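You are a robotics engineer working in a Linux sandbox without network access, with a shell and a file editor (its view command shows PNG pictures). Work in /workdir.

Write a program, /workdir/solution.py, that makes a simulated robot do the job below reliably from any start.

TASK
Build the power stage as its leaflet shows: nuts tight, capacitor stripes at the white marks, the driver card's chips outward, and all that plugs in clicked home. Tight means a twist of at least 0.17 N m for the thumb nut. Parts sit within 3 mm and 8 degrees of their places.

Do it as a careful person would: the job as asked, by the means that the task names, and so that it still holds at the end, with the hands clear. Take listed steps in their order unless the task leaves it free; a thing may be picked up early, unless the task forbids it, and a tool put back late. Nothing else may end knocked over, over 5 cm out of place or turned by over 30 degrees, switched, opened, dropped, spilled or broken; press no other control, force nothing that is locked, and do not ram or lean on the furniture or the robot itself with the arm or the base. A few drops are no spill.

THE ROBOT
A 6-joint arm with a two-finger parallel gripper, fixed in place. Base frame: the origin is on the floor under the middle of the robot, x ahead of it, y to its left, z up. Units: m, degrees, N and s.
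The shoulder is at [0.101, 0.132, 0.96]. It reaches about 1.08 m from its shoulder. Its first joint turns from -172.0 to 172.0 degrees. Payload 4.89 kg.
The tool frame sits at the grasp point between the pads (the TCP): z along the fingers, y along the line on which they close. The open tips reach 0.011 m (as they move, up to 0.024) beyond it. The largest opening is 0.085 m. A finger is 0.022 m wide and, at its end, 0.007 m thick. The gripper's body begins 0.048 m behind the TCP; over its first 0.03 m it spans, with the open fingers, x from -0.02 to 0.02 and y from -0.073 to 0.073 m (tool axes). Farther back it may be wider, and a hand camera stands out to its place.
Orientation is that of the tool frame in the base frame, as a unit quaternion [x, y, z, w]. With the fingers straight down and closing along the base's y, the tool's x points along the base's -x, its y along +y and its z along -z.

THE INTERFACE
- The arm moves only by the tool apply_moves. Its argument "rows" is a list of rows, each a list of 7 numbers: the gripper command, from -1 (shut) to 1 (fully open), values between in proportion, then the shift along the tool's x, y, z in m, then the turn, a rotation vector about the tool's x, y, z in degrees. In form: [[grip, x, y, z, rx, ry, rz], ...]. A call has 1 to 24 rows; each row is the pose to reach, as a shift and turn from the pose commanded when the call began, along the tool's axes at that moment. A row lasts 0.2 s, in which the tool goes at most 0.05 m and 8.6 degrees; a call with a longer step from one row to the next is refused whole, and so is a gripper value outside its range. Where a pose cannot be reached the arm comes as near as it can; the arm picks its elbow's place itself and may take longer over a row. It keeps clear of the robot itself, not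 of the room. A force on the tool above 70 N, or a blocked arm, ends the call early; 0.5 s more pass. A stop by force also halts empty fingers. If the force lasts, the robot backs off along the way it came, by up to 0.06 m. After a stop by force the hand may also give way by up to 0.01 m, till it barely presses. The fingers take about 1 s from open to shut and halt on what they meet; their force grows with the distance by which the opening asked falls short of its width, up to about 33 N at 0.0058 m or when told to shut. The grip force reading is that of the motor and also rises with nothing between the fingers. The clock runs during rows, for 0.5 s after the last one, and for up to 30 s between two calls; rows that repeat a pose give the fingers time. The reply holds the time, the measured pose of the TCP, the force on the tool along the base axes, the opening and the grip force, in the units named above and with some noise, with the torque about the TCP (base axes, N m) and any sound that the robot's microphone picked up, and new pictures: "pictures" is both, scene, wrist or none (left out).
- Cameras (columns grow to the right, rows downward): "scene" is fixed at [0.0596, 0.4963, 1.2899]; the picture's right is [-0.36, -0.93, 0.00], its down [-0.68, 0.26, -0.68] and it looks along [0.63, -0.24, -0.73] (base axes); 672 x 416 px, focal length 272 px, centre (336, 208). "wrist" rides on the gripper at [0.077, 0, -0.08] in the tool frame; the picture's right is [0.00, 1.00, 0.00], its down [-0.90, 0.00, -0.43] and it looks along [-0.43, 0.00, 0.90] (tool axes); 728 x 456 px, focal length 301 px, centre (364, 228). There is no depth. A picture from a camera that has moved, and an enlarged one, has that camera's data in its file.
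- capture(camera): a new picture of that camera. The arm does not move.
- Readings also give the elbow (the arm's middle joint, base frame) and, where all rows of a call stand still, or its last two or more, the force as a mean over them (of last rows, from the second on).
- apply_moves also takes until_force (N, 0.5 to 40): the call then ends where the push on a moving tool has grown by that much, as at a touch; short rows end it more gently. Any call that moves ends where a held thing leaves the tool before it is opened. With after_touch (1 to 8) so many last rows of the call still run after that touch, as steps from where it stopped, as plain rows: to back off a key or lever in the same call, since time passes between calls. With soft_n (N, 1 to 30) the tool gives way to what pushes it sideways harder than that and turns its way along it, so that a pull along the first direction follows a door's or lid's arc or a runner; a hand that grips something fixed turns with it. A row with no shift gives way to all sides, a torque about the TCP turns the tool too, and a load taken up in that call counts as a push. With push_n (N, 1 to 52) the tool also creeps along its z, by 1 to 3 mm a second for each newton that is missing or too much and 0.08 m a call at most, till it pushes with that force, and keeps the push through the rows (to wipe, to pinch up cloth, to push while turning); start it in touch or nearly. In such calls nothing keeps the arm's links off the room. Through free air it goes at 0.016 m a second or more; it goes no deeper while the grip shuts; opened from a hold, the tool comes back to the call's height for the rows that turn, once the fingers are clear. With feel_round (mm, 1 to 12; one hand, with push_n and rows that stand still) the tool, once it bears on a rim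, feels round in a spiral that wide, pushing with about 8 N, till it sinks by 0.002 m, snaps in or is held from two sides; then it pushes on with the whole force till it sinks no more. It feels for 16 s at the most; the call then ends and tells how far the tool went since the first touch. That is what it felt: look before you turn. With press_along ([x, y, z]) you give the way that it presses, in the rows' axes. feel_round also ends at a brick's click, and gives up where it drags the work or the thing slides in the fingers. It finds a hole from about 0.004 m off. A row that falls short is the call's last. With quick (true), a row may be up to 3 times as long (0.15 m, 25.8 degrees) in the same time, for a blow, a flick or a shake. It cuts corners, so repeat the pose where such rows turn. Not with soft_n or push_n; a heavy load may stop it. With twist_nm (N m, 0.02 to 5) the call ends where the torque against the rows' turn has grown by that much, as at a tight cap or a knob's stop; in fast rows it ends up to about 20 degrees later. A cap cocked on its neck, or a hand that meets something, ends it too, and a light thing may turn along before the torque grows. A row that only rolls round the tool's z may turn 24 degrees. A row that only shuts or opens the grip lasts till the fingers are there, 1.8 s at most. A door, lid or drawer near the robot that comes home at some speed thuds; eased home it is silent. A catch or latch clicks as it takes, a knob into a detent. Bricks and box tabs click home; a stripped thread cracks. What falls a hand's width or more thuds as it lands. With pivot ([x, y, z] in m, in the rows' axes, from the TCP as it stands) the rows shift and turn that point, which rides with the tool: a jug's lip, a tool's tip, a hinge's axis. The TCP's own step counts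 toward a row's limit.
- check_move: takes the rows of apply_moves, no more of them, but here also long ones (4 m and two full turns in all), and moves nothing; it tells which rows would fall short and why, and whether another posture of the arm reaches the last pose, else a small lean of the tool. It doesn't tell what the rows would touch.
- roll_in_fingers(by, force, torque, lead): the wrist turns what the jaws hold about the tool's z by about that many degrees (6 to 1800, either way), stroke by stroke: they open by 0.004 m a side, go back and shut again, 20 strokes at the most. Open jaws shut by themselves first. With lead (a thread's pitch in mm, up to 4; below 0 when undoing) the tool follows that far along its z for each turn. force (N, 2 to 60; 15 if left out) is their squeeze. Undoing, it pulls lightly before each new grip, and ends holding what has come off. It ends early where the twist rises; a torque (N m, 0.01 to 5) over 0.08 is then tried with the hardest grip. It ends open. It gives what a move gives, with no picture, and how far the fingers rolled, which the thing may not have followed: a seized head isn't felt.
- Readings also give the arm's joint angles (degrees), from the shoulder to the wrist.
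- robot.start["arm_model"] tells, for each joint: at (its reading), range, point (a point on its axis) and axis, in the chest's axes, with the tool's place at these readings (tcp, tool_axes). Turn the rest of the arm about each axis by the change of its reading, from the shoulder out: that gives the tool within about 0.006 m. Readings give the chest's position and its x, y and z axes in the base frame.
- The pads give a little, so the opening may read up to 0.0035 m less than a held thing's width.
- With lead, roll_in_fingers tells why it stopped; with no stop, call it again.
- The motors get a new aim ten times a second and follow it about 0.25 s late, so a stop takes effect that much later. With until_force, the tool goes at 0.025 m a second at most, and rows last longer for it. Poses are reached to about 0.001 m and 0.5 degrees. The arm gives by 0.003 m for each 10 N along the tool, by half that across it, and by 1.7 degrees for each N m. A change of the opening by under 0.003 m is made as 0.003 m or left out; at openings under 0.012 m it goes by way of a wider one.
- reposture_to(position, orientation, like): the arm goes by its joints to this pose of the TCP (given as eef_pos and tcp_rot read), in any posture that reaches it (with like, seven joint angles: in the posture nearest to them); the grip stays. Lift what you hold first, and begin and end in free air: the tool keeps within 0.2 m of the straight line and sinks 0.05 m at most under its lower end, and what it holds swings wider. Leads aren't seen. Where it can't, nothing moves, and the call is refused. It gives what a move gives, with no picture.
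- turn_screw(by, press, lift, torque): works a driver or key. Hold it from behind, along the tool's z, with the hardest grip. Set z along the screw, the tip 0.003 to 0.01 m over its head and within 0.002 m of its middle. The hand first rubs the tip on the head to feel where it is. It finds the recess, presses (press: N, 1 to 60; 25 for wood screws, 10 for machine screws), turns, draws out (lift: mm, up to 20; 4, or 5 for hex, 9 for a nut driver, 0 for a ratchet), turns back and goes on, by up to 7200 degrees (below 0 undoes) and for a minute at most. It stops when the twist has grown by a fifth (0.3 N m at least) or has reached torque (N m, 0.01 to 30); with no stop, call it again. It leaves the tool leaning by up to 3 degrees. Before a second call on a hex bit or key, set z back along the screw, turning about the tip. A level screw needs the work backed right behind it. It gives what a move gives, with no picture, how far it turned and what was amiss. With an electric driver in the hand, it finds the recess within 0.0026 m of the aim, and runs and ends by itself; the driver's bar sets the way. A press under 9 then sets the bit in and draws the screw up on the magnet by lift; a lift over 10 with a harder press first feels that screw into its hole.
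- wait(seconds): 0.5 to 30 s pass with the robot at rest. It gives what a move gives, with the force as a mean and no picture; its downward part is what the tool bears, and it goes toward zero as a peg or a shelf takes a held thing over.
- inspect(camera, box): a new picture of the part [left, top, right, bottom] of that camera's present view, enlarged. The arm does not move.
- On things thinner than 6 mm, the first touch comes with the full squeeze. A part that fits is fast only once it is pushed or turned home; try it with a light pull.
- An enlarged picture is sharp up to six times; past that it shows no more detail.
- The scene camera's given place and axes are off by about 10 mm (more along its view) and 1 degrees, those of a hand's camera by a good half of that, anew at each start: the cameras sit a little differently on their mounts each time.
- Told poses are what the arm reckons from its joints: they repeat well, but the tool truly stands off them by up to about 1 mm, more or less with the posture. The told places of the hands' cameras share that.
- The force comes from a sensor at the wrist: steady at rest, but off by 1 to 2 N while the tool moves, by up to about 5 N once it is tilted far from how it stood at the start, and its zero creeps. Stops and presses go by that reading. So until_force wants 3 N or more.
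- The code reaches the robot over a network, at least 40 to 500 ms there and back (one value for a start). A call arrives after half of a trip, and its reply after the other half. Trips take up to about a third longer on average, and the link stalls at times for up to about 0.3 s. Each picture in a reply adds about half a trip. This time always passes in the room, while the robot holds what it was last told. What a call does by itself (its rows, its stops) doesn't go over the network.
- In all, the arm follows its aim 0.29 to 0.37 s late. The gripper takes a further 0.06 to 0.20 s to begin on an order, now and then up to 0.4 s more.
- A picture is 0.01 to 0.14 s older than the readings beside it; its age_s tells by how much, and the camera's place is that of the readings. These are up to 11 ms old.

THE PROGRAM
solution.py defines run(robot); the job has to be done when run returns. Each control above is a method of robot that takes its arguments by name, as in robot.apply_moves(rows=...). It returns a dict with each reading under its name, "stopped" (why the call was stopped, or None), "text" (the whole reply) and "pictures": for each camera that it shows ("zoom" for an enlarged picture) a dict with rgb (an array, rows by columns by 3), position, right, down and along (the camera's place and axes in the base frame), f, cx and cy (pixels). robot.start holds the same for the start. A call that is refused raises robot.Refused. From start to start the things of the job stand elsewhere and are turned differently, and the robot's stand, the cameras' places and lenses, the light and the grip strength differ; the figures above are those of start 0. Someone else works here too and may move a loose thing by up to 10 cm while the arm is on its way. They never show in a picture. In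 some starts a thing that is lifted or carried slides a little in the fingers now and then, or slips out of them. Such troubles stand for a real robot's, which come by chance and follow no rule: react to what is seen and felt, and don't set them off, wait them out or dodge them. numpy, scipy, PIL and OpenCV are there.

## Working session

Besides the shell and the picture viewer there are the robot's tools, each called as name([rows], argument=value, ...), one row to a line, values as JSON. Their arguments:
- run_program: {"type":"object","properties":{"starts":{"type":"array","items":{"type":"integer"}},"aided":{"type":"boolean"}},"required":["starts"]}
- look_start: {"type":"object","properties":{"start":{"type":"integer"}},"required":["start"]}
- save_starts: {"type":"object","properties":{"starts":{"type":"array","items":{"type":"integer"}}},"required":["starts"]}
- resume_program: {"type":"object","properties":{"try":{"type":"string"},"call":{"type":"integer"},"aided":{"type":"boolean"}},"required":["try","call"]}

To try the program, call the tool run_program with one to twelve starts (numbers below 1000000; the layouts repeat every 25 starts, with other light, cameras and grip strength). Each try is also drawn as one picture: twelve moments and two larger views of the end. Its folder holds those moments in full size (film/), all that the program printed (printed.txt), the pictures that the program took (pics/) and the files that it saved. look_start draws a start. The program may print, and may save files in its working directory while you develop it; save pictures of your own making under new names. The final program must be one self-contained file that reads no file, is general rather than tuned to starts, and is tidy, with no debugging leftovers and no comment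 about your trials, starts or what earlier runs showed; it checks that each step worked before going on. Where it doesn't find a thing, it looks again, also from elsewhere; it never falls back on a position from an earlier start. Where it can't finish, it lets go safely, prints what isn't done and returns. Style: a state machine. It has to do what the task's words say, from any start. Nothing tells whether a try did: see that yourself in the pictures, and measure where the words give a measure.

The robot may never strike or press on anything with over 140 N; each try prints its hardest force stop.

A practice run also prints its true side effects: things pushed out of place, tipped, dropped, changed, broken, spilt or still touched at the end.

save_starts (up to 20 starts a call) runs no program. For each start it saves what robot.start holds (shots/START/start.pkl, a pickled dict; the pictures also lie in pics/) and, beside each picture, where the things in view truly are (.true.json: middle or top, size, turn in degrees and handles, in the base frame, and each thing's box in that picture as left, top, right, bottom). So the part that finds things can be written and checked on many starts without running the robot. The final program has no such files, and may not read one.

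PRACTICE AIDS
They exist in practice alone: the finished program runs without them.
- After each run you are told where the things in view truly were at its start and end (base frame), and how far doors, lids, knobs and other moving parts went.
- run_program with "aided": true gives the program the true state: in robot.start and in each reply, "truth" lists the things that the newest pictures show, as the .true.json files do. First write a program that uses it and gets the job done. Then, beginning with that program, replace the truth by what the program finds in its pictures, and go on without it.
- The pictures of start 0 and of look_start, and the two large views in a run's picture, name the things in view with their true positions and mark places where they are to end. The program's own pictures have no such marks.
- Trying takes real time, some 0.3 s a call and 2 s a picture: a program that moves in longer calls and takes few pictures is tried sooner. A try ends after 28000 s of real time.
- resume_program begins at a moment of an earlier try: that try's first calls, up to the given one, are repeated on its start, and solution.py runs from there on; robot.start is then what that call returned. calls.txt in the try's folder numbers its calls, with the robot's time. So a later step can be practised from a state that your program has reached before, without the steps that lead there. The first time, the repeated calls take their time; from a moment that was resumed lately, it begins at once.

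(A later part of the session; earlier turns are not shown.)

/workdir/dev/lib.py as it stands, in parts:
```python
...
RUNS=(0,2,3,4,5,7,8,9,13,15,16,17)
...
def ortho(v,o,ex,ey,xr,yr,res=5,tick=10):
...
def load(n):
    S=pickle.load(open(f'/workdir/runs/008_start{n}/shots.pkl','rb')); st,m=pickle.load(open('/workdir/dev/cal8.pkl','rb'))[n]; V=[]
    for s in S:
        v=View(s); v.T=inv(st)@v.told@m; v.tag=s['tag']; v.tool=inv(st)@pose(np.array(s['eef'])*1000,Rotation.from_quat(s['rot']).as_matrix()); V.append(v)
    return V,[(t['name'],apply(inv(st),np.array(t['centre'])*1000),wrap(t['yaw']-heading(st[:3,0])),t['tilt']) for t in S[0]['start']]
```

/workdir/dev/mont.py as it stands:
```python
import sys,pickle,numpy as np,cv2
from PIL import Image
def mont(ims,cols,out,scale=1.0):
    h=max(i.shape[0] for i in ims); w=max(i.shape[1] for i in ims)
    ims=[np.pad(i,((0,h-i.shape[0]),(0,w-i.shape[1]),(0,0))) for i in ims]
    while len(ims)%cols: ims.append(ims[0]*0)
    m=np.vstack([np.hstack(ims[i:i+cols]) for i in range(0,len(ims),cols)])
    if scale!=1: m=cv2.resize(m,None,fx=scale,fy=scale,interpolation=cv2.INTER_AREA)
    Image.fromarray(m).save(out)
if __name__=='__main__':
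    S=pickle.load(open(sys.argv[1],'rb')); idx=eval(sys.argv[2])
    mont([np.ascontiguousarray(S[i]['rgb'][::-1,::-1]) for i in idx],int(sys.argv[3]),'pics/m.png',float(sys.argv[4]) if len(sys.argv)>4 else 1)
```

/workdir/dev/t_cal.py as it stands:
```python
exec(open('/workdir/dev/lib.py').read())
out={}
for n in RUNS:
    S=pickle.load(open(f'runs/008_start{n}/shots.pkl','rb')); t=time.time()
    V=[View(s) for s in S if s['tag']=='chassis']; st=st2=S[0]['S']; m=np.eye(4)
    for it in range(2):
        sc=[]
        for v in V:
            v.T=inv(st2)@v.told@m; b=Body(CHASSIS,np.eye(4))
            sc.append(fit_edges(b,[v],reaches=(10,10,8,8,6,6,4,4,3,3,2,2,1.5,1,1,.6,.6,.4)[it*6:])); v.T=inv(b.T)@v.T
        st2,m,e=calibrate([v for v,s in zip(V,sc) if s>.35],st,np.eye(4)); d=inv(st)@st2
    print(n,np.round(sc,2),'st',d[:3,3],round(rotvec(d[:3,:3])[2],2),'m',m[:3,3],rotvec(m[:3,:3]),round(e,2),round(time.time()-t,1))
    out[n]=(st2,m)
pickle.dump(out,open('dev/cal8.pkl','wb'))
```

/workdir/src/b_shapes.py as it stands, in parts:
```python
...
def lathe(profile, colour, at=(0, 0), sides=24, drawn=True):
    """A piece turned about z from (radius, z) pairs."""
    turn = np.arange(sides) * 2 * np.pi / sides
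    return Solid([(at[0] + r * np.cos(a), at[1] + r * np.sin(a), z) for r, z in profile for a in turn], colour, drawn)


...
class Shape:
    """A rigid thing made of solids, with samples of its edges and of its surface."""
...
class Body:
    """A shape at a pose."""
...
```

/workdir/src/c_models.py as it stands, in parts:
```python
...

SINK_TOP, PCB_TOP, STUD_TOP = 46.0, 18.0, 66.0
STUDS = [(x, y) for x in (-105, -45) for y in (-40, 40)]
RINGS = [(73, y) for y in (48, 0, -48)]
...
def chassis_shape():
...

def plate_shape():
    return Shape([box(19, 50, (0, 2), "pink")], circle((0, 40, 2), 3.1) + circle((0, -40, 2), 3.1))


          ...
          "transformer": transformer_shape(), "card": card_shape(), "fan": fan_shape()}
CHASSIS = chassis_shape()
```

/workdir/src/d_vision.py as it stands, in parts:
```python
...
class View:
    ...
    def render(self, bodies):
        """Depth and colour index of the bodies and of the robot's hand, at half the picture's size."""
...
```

View /workdir/pics/m.png

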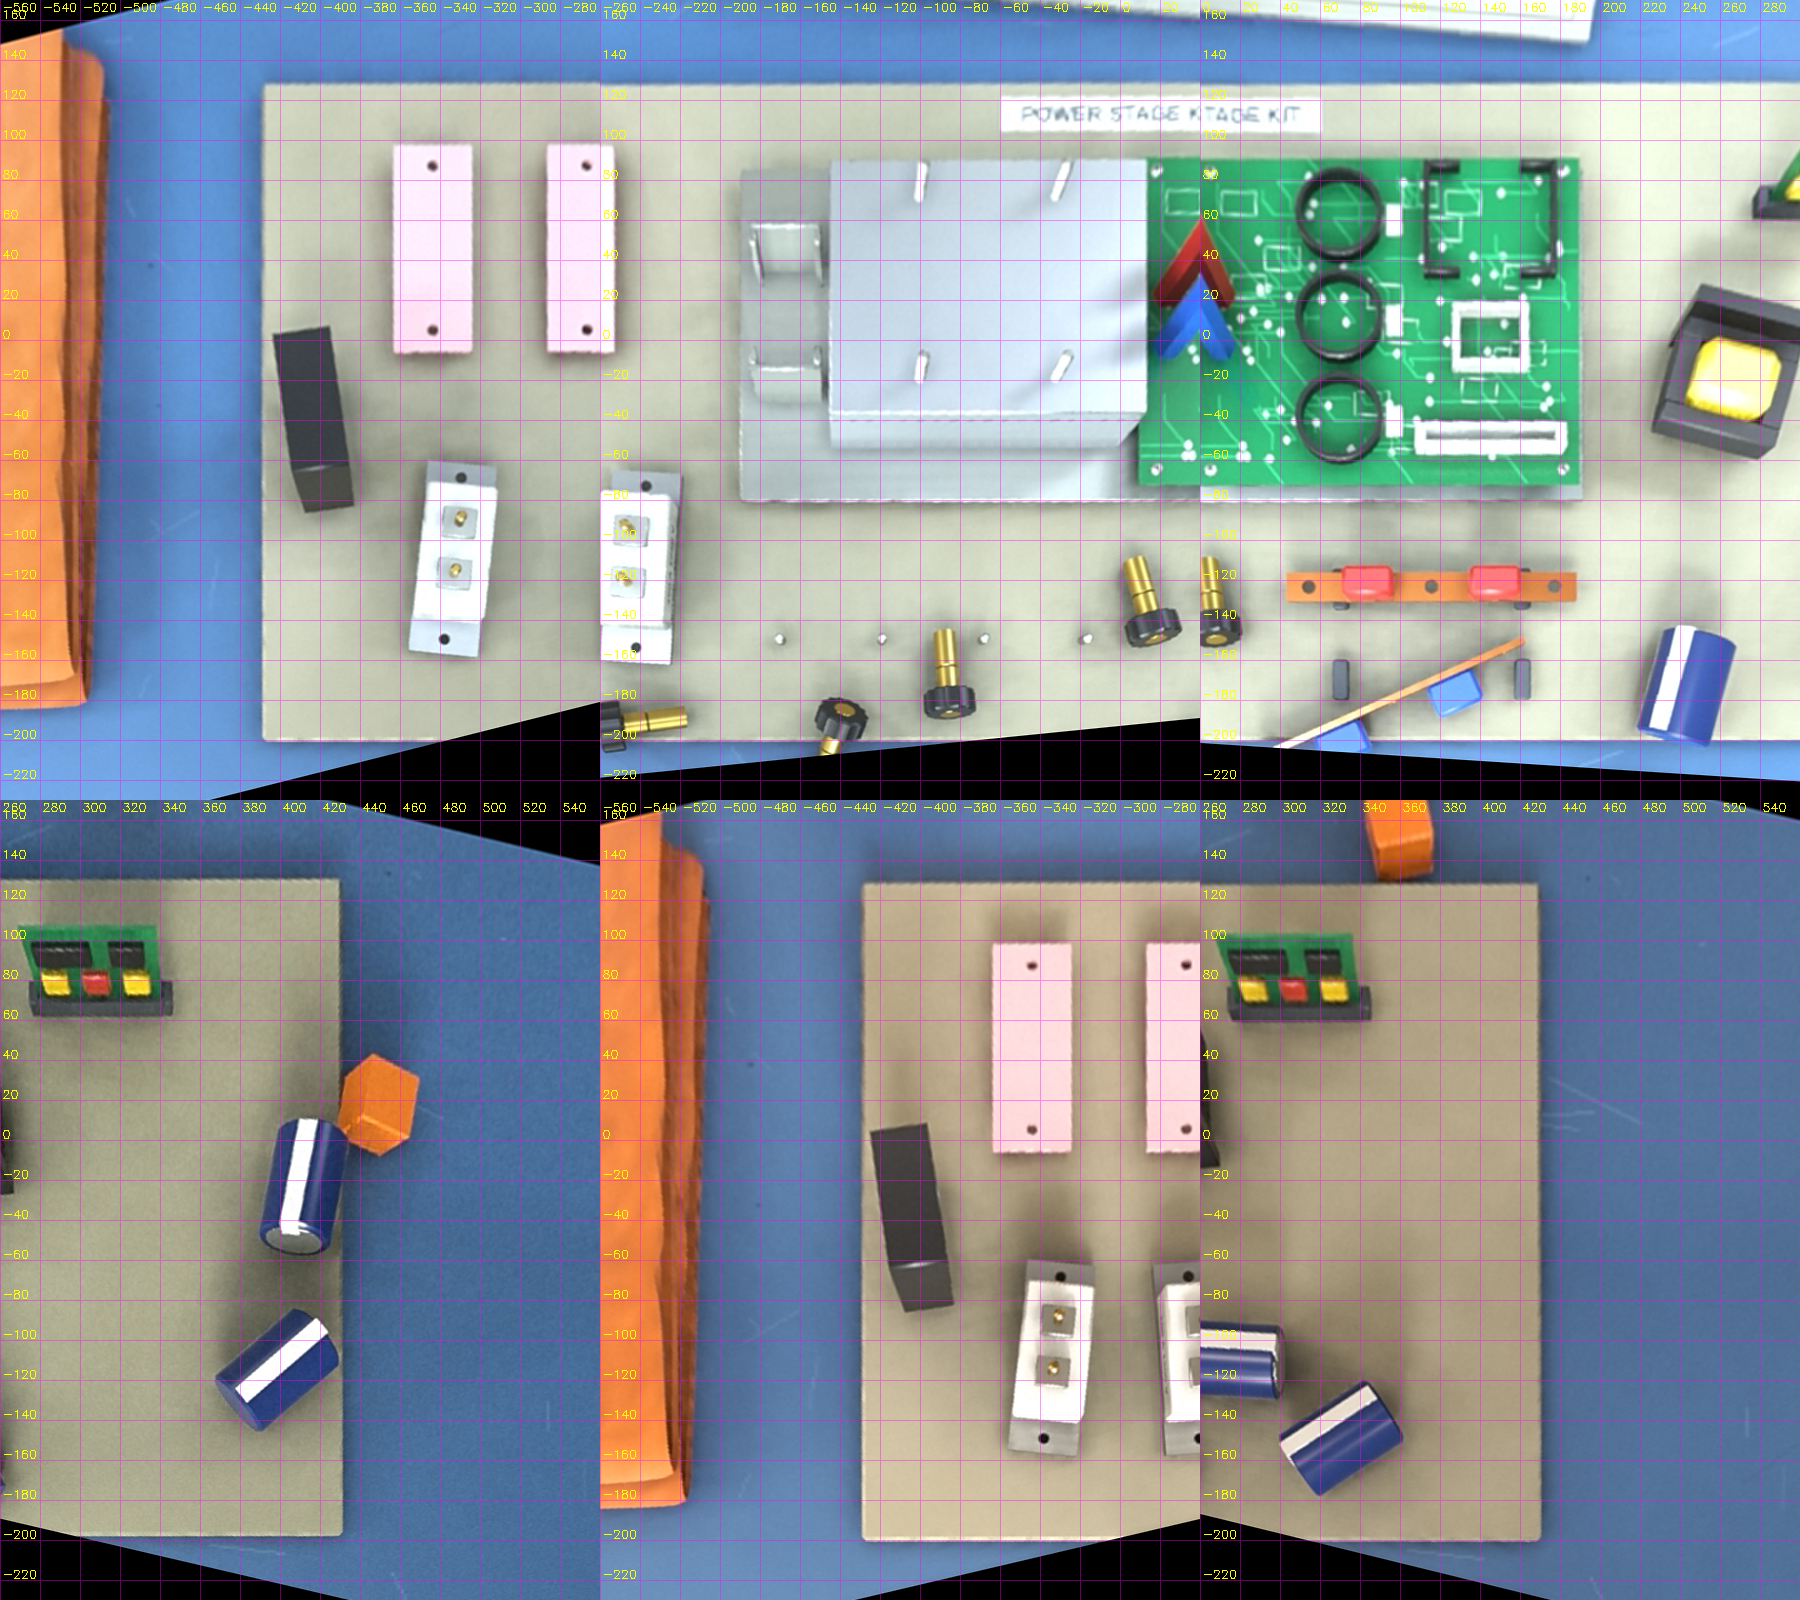

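```bash
cd /workdir; python3 - <<'E'
p='/workdir/src/c_models.py'; s=open(p).read()
s=s.replace('''def plate_shape():''','''def bench_shape():
    solids = [box(430, (-200, 130), (TABLE_TOP, 0), "board"), box(700, (TABLE_EDGE, 400), (-40, TABLE_TOP), "table"),
              box((-60, 60), (104, 122), (0, 0.3), "other"), box((275, 345), (55, 68), (0, 10), "black")]
    solids += [lathe([(2.2, 0), (2.2, 12.5)], "metal", at, 8) for at in PEGS]
    solids += [box((x - 3.5, x + 3.5), (y - 9.5, y + 9.5), (0, 6), "black") for x in (70, 160) for y in (-125, -170)]
    return Shape(solids)


def plate_shape():''')
s=s.replace('''SINK_TOP, PCB_TOP, STUD_TOP = 46.0, 18.0, 66.0
''','''TABLE_TOP, TABLE_EDGE, SINK_TOP, PCB_TOP, STUD_TOP = -10.0, -265.0, 46.0, 18.0, 66.0
PEGS = [(x, -150) for x in (-170, -120, -70, -20)]
''')
s=s.replace('CHASSIS = chassis_shape()','CHASSIS, BENCH = Body(chassis_shape(), np.eye(4)), Body(bench_shape(), np.eye(4))')
open(p,'w').write(s)
E
sed -i 's/Body(CHASSIS,/Body(CHASSIS.shape,/' dev/t_cal.py
python3 - <<'E'
exec(open('/workdir/dev/lib.py').read())
names=list(COLOUR_INDEX)
for n in RUNS:
    V,th=load(n); row=[]
    for k in (0,5):
        v=V[k]; t=time.time(); d,c=v.render([BENCH,CHASSIS]); t=time.time()-t
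        h=cv2.resize(v.rgb,None,fx=.5,fy=.5,interpolation=cv2.INTER_AREA)
        print(n,k,round(t,2),' '.join('%s%s'%(nm[:3],tuple(np.median(h[c==COLOUR_INDEX[nm]],0).astype(int).tolist())) for nm in ('board','table','metal','green','red','blue','white','black') if (c==COLOUR_INDEX[nm]).sum()>20))
E
```

```text
0 0 0.01 boa(151, 140, 116) tab(75, 101, 125) met(165, 163, 164) gre(34, 107, 63) red(145, 51, 43) blu(62, 108, 194) whi(234, 230, 220) bla(47, 53, 46)
0 5 0.01 boa(145, 134, 110) tab(77, 102, 133) met(139, 136, 135) gre(43, 112, 69) red(88, 30, 22) blu(49, 93, 181) whi(124, 126, 112) bla(86, 55, 31)
2 0 0.01 boa(151, 148, 123) tab(78, 107, 142) met(196, 203, 202) gre(36, 107, 65) red(127, 57, 50) blu(54, 96, 176) whi(210, 217, 209) bla(44, 57, 49)
2 5 0.01 boa(150, 146, 123) tab(77, 105, 138) met(161, 166, 164) gre(52, 117, 76) red(87, 31, 24) blu(37, 76, 151) whi(135, 145, 137) bla(81, 69, 46)
3 0 0.01 boa(117, 116, 97) tab(55, 80, 108) met(151, 157, 158) gre(22, 83, 49) red(102, 42, 36) blu(41, 79, 152) whi(169, 176, 167) bla(33, 42, 35)
3 5 0.01 boa(126, 124, 103) tab(63, 90, 120) met(118, 123, 123) gre(29, 89, 55) red(75, 26, 19) blu(37, 77, 154) whi(142, 160, 148) bla(65, 46, 28)
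4 0 0.01 boa(143, 134, 112) tab(76, 103, 135) met(182, 179, 177) gre(30, 89, 54) red(111, 49, 42) blu(46, 81, 150) whi(191, 190, 184) bla(44, 50, 42)
4 5 0.01 boa(164, 153, 129) tab(89, 116, 150) met(152, 151, 149) gre(59, 120, 80) red(94, 33, 26) blu(40, 82, 164) whi(155, 166, 152) bla(86, 64, 40)
5 0 0.01 boa(141, 132, 112) tab(76, 101, 135) met(197, 195, 198) gre(33, 99, 61) red(110, 53, 47) blu(51, 91, 177) whi(195, 196, 193) bla(40, 48, 42)
5 5 0.01 boa(155, 145, 123) tab(79, 103, 139) met(168, 167, 168) gre(46, 113, 73) red(88, 31, 25) blu(40, 80, 163) whi(126, 133, 123) bla(62, 61, 47)
7 0 0.01 boa(136, 131, 107) tab(66, 93, 123) met(172, 176, 173) gre(27, 83, 49) red(106, 47, 40) blu(43, 77, 136) whi(167, 170, 159) bla(42, 48, 39)
7 5 0.01 boa(153, 147, 121) tab(76, 104, 137) met(159, 162, 157) gre(54, 113, 73) red(93, 33, 25) blu(34, 70, 137) whi(149, 154, 142) bla(73, 57, 36)
8 0 0.01 boa(123, 121, 104) tab(61, 90, 122) met(153, 158, 158) gre(27, 95, 58) red(111, 49, 41) blu(48, 89, 172) whi(197, 208, 204) bla(39, 51, 44)
8 5 0.01 boa(136, 134, 113) tab(72, 104, 140) met(138, 143, 141) gre(45, 111, 71) red(77, 31, 26) blu(39, 84, 170) whi(128, 140, 129) bla(84, 58, 34)
9 0 0.01 boa(150, 137, 108) tab(76, 103, 135) met(204, 196, 188) gre(34, 96, 57) red(135, 57, 46) blu(56, 95, 176) whi(183, 180, 166) bla(44, 50, 42)
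9 5 0.01 boa(193, 178, 148) tab(101, 133, 173) met(189, 182, 175) gre(57, 127, 78) red(133, 43, 35) blu(54, 106, 208) whi(192, 192, 178) bla(68, 64, 50)
13 0 0.01 boa(112, 105, 89) tab(56, 80, 111) met(145, 143, 140) gre(25, 80, 50) red(129, 44, 38) blu(46, 84, 164) whi(182, 184, 179) bla(33, 41, 36)
13 5 0.01 boa(139, 130, 110) tab(66, 86, 115) met(109, 108, 108) gre(22, 79, 48) red(89, 28, 24) blu(40, 81, 162) whi(140, 145, 138) bla(65, 41, 28)
15 0 0.01 boa(162, 157, 128) tab(78, 112, 144) met(173, 175, 168) gre(40, 123, 72) red(154, 60, 48) blu(67, 121, 212) whi(241, 244, 233) bla(47, 61, 50)
15 5 0.01 boa(175, 167, 137) tab(86, 121, 156) met(170, 174, 166) gre(60, 147, 92) red(115, 41, 33) blu(60, 123, 226) whi(195, 209, 195) bla(113, 78, 46)
16 0 0.01 boa(172, 163, 136) tab(91, 125, 161) met(224, 224, 221) gre(43, 117, 70) red(139, 63, 56) blu(58, 95, 161) whi(212, 212, 201) bla(60, 65, 60)
16 5 0.01 boa(196, 186, 156) tab(102, 136, 174) met(211, 211, 206) gre(70, 150, 95) red(119, 43, 35) blu(45, 84, 162) whi(180, 189, 174) bla(91, 90, 60)
17 0 0.01 boa(168, 174, 158) tab(86, 128, 172) met(198, 216, 232) gre(43, 130, 85) red(131, 64, 59) blu(57, 106, 199) whi(226, 239, 240) bla(53, 72, 64)
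17 5 0.01 boa(204, 209, 190) tab(103, 150, 206) met(199, 216, 226) gre(87, 183, 134) red(133, 55, 48) blu(58, 122, 234) whi(211, 228, 224) bla(108, 110, 92)
```

```bash
cd /workdir; python3 - <<'E'
exec(open('/workdir/dev/lib.py').read())
ims=[]
for n in RUNS:
    V,th=load(n)
    for v in V:
        if v.tag=='4': ims.append(np.ascontiguousarray(v.rgb[::-1,::-1][50:406,186:542]))
    print(n,th[4],th[15][1:])
mont(ims,6,'pics/m.png',.9)
E
```

```text
0 ('small square fan', array([-400.13,  -56.46,   29.64]), 8.27791266122162, 0) (array([ 406.92, -104.16,   10.64]), 84.27791266122165, 90)
2 ('small square fan', array([-422.23,  -67.59,   30.54]), -134.74616405449024, 0) (array([ 360.3 , -171.6 ,   11.54]), -86.74616405449027, 90)
3 ('small square fan', array([-425.4 ,  -58.23,   29.54]), -87.60072738872063, 0) (array([445.99,  12.19,   5.54]), 171.39927261127934, 90)
4 ('small square fan', array([-472.63, -100.16,    2.23]), 32.14266674187371, 90) (array([391.95, -16.69,  11.23]), -145.8573332581263, 90)
5 ('small square fan', array([-445.32, -110.04,   21.39]), -1.7135168012599706, 0) (array([ 401.77, -102.97,   12.39]), -174.71351680125997, 90)
7 ('small square fan', array([-419.05,  -45.62,   30.83]), -103.80364565236046, 0) (array([267.68, 123.61,  11.83]), 21.196354347639556, 90)
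8 ('small square fan', array([-402.51,  -75.72,   30.6 ]), -53.497220966027356, 0) (array([449.55, -71.78,   6.6 ]), 108.50277903397262, 112)
9 ('small square fan', array([-400.09,  -54.64,   30.47]), 8.033939382888235, 0) (array([357.8 , 155.11,   1.47]), -167.9660606171118, 90)
13 ('small square fan', array([-469.31,  -29.16,    1.25]), -141.9847300155824, 90) (array([449.95, -88.32,   5.25]), -138.9847300155824, 80)
15 ('small square fan', array([-400.7 ,  -52.88,   29.98]), 7.827583865709727, 0) (array([381.82,  98.92,  10.98]), 9.827583865709727, 90)
16 ('small square fan', array([-392.83, -167.91,   30.78]), -156.66817607167013, 0) (array([ 379.87, -137.28,   11.78]), -66.6681760716701, 90)
17 ('small square fan', array([-399.33,  -55.39,   30.63]), 8.049222168630735, 0) (array([448.44,  11.1 ,   6.63]), 103.04922216863076, 112)
```

View /workdir/pics/m.png

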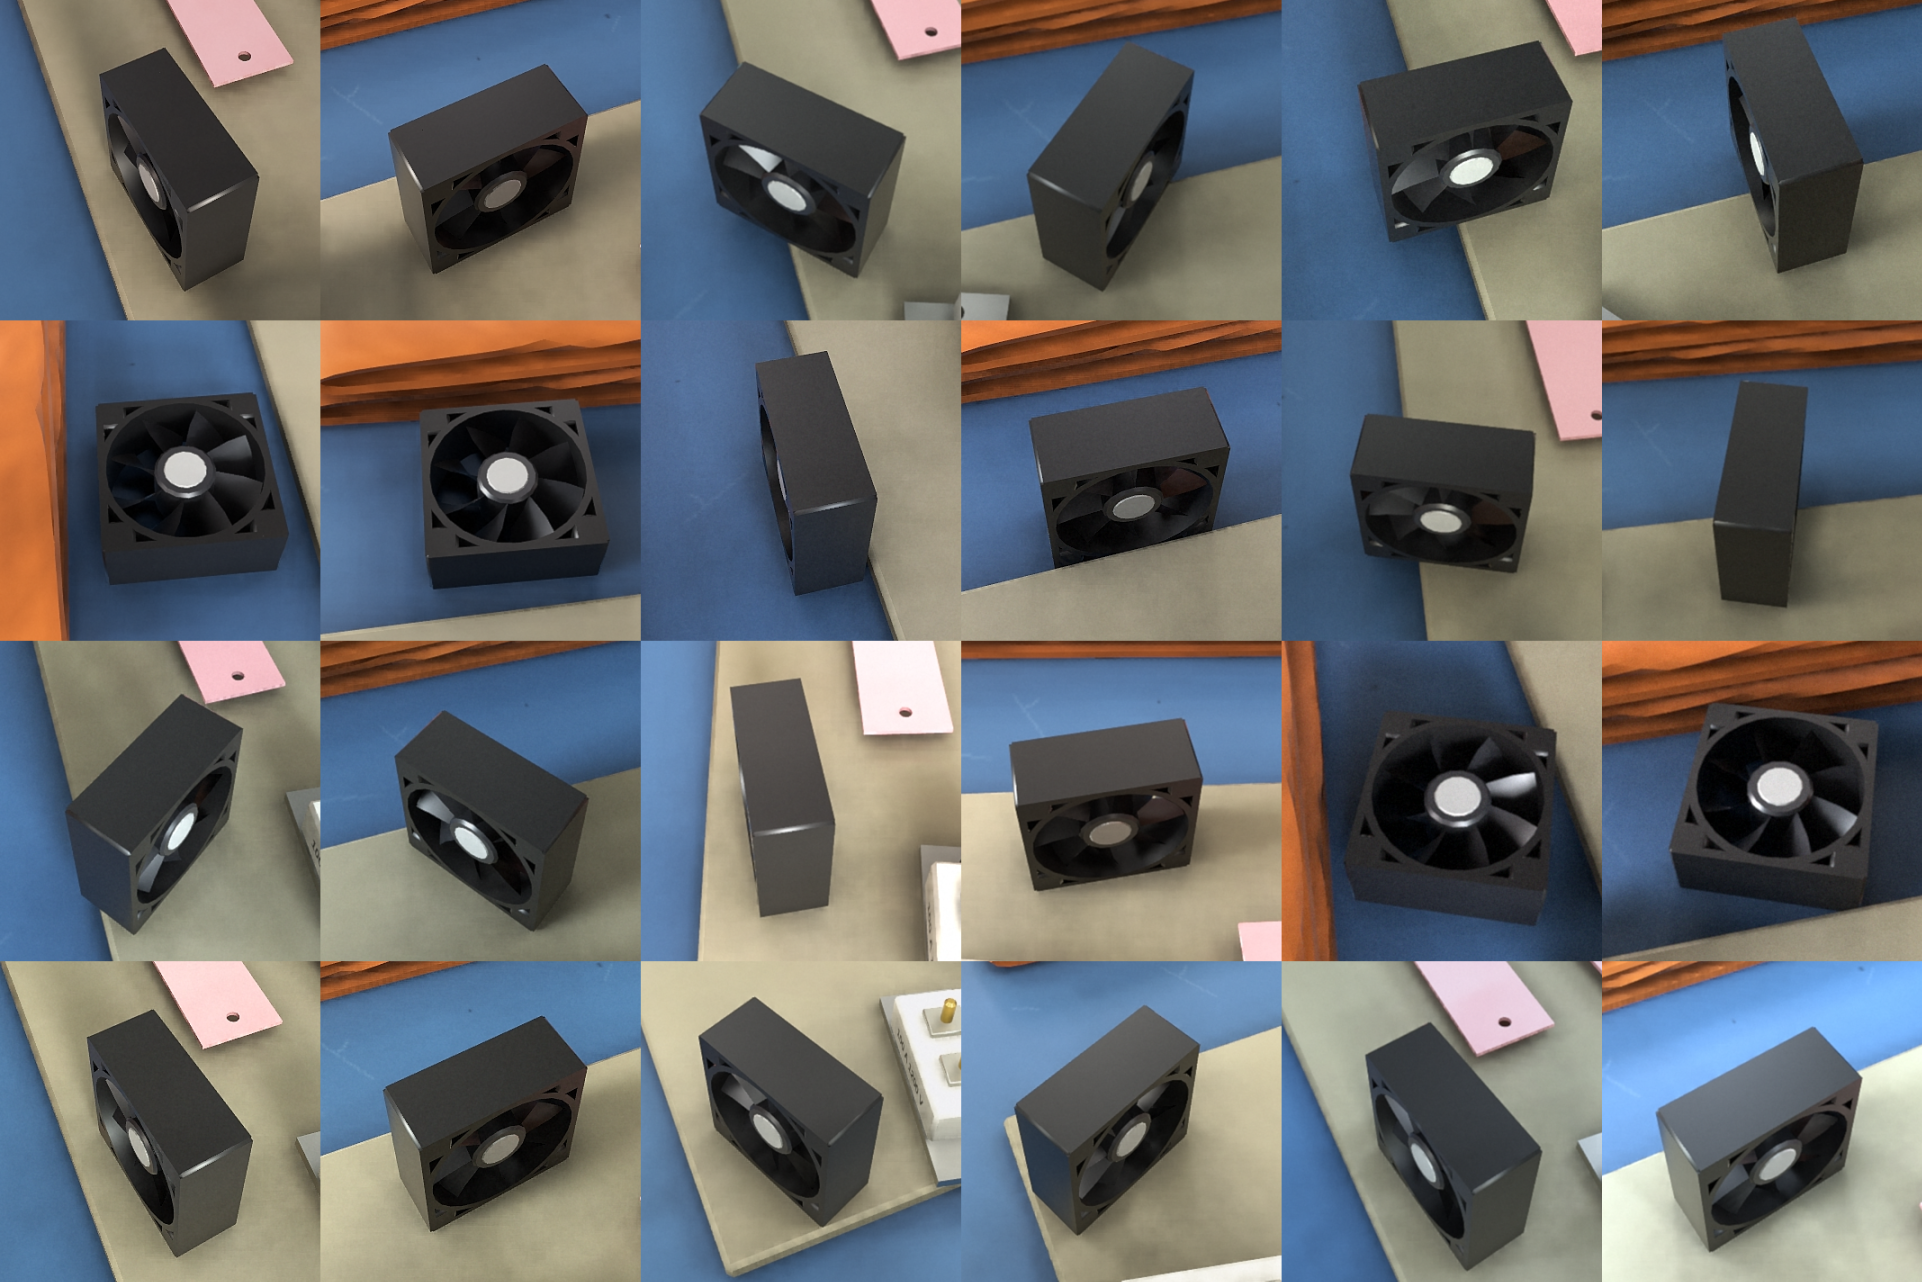

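```bash
cd /workdir; python3 - <<'E'
exec(open('/workdir/dev/lib.py').read())
ims=[]
for n in (4,13):
    V,th=load(n); c=th[4][1]
    for v in V:
        if v.tag=='4':
            im=ortho(v,(0,0,15),X,Y,(c[0]-45,c[0]+45),(c[1]-45,c[1]+45),7,1000)
            ims.append((255*(im/255.)**.55).astype(np.uint8))
mont(ims,2,'pics/m.png')
E
```

```text
(no output)
```

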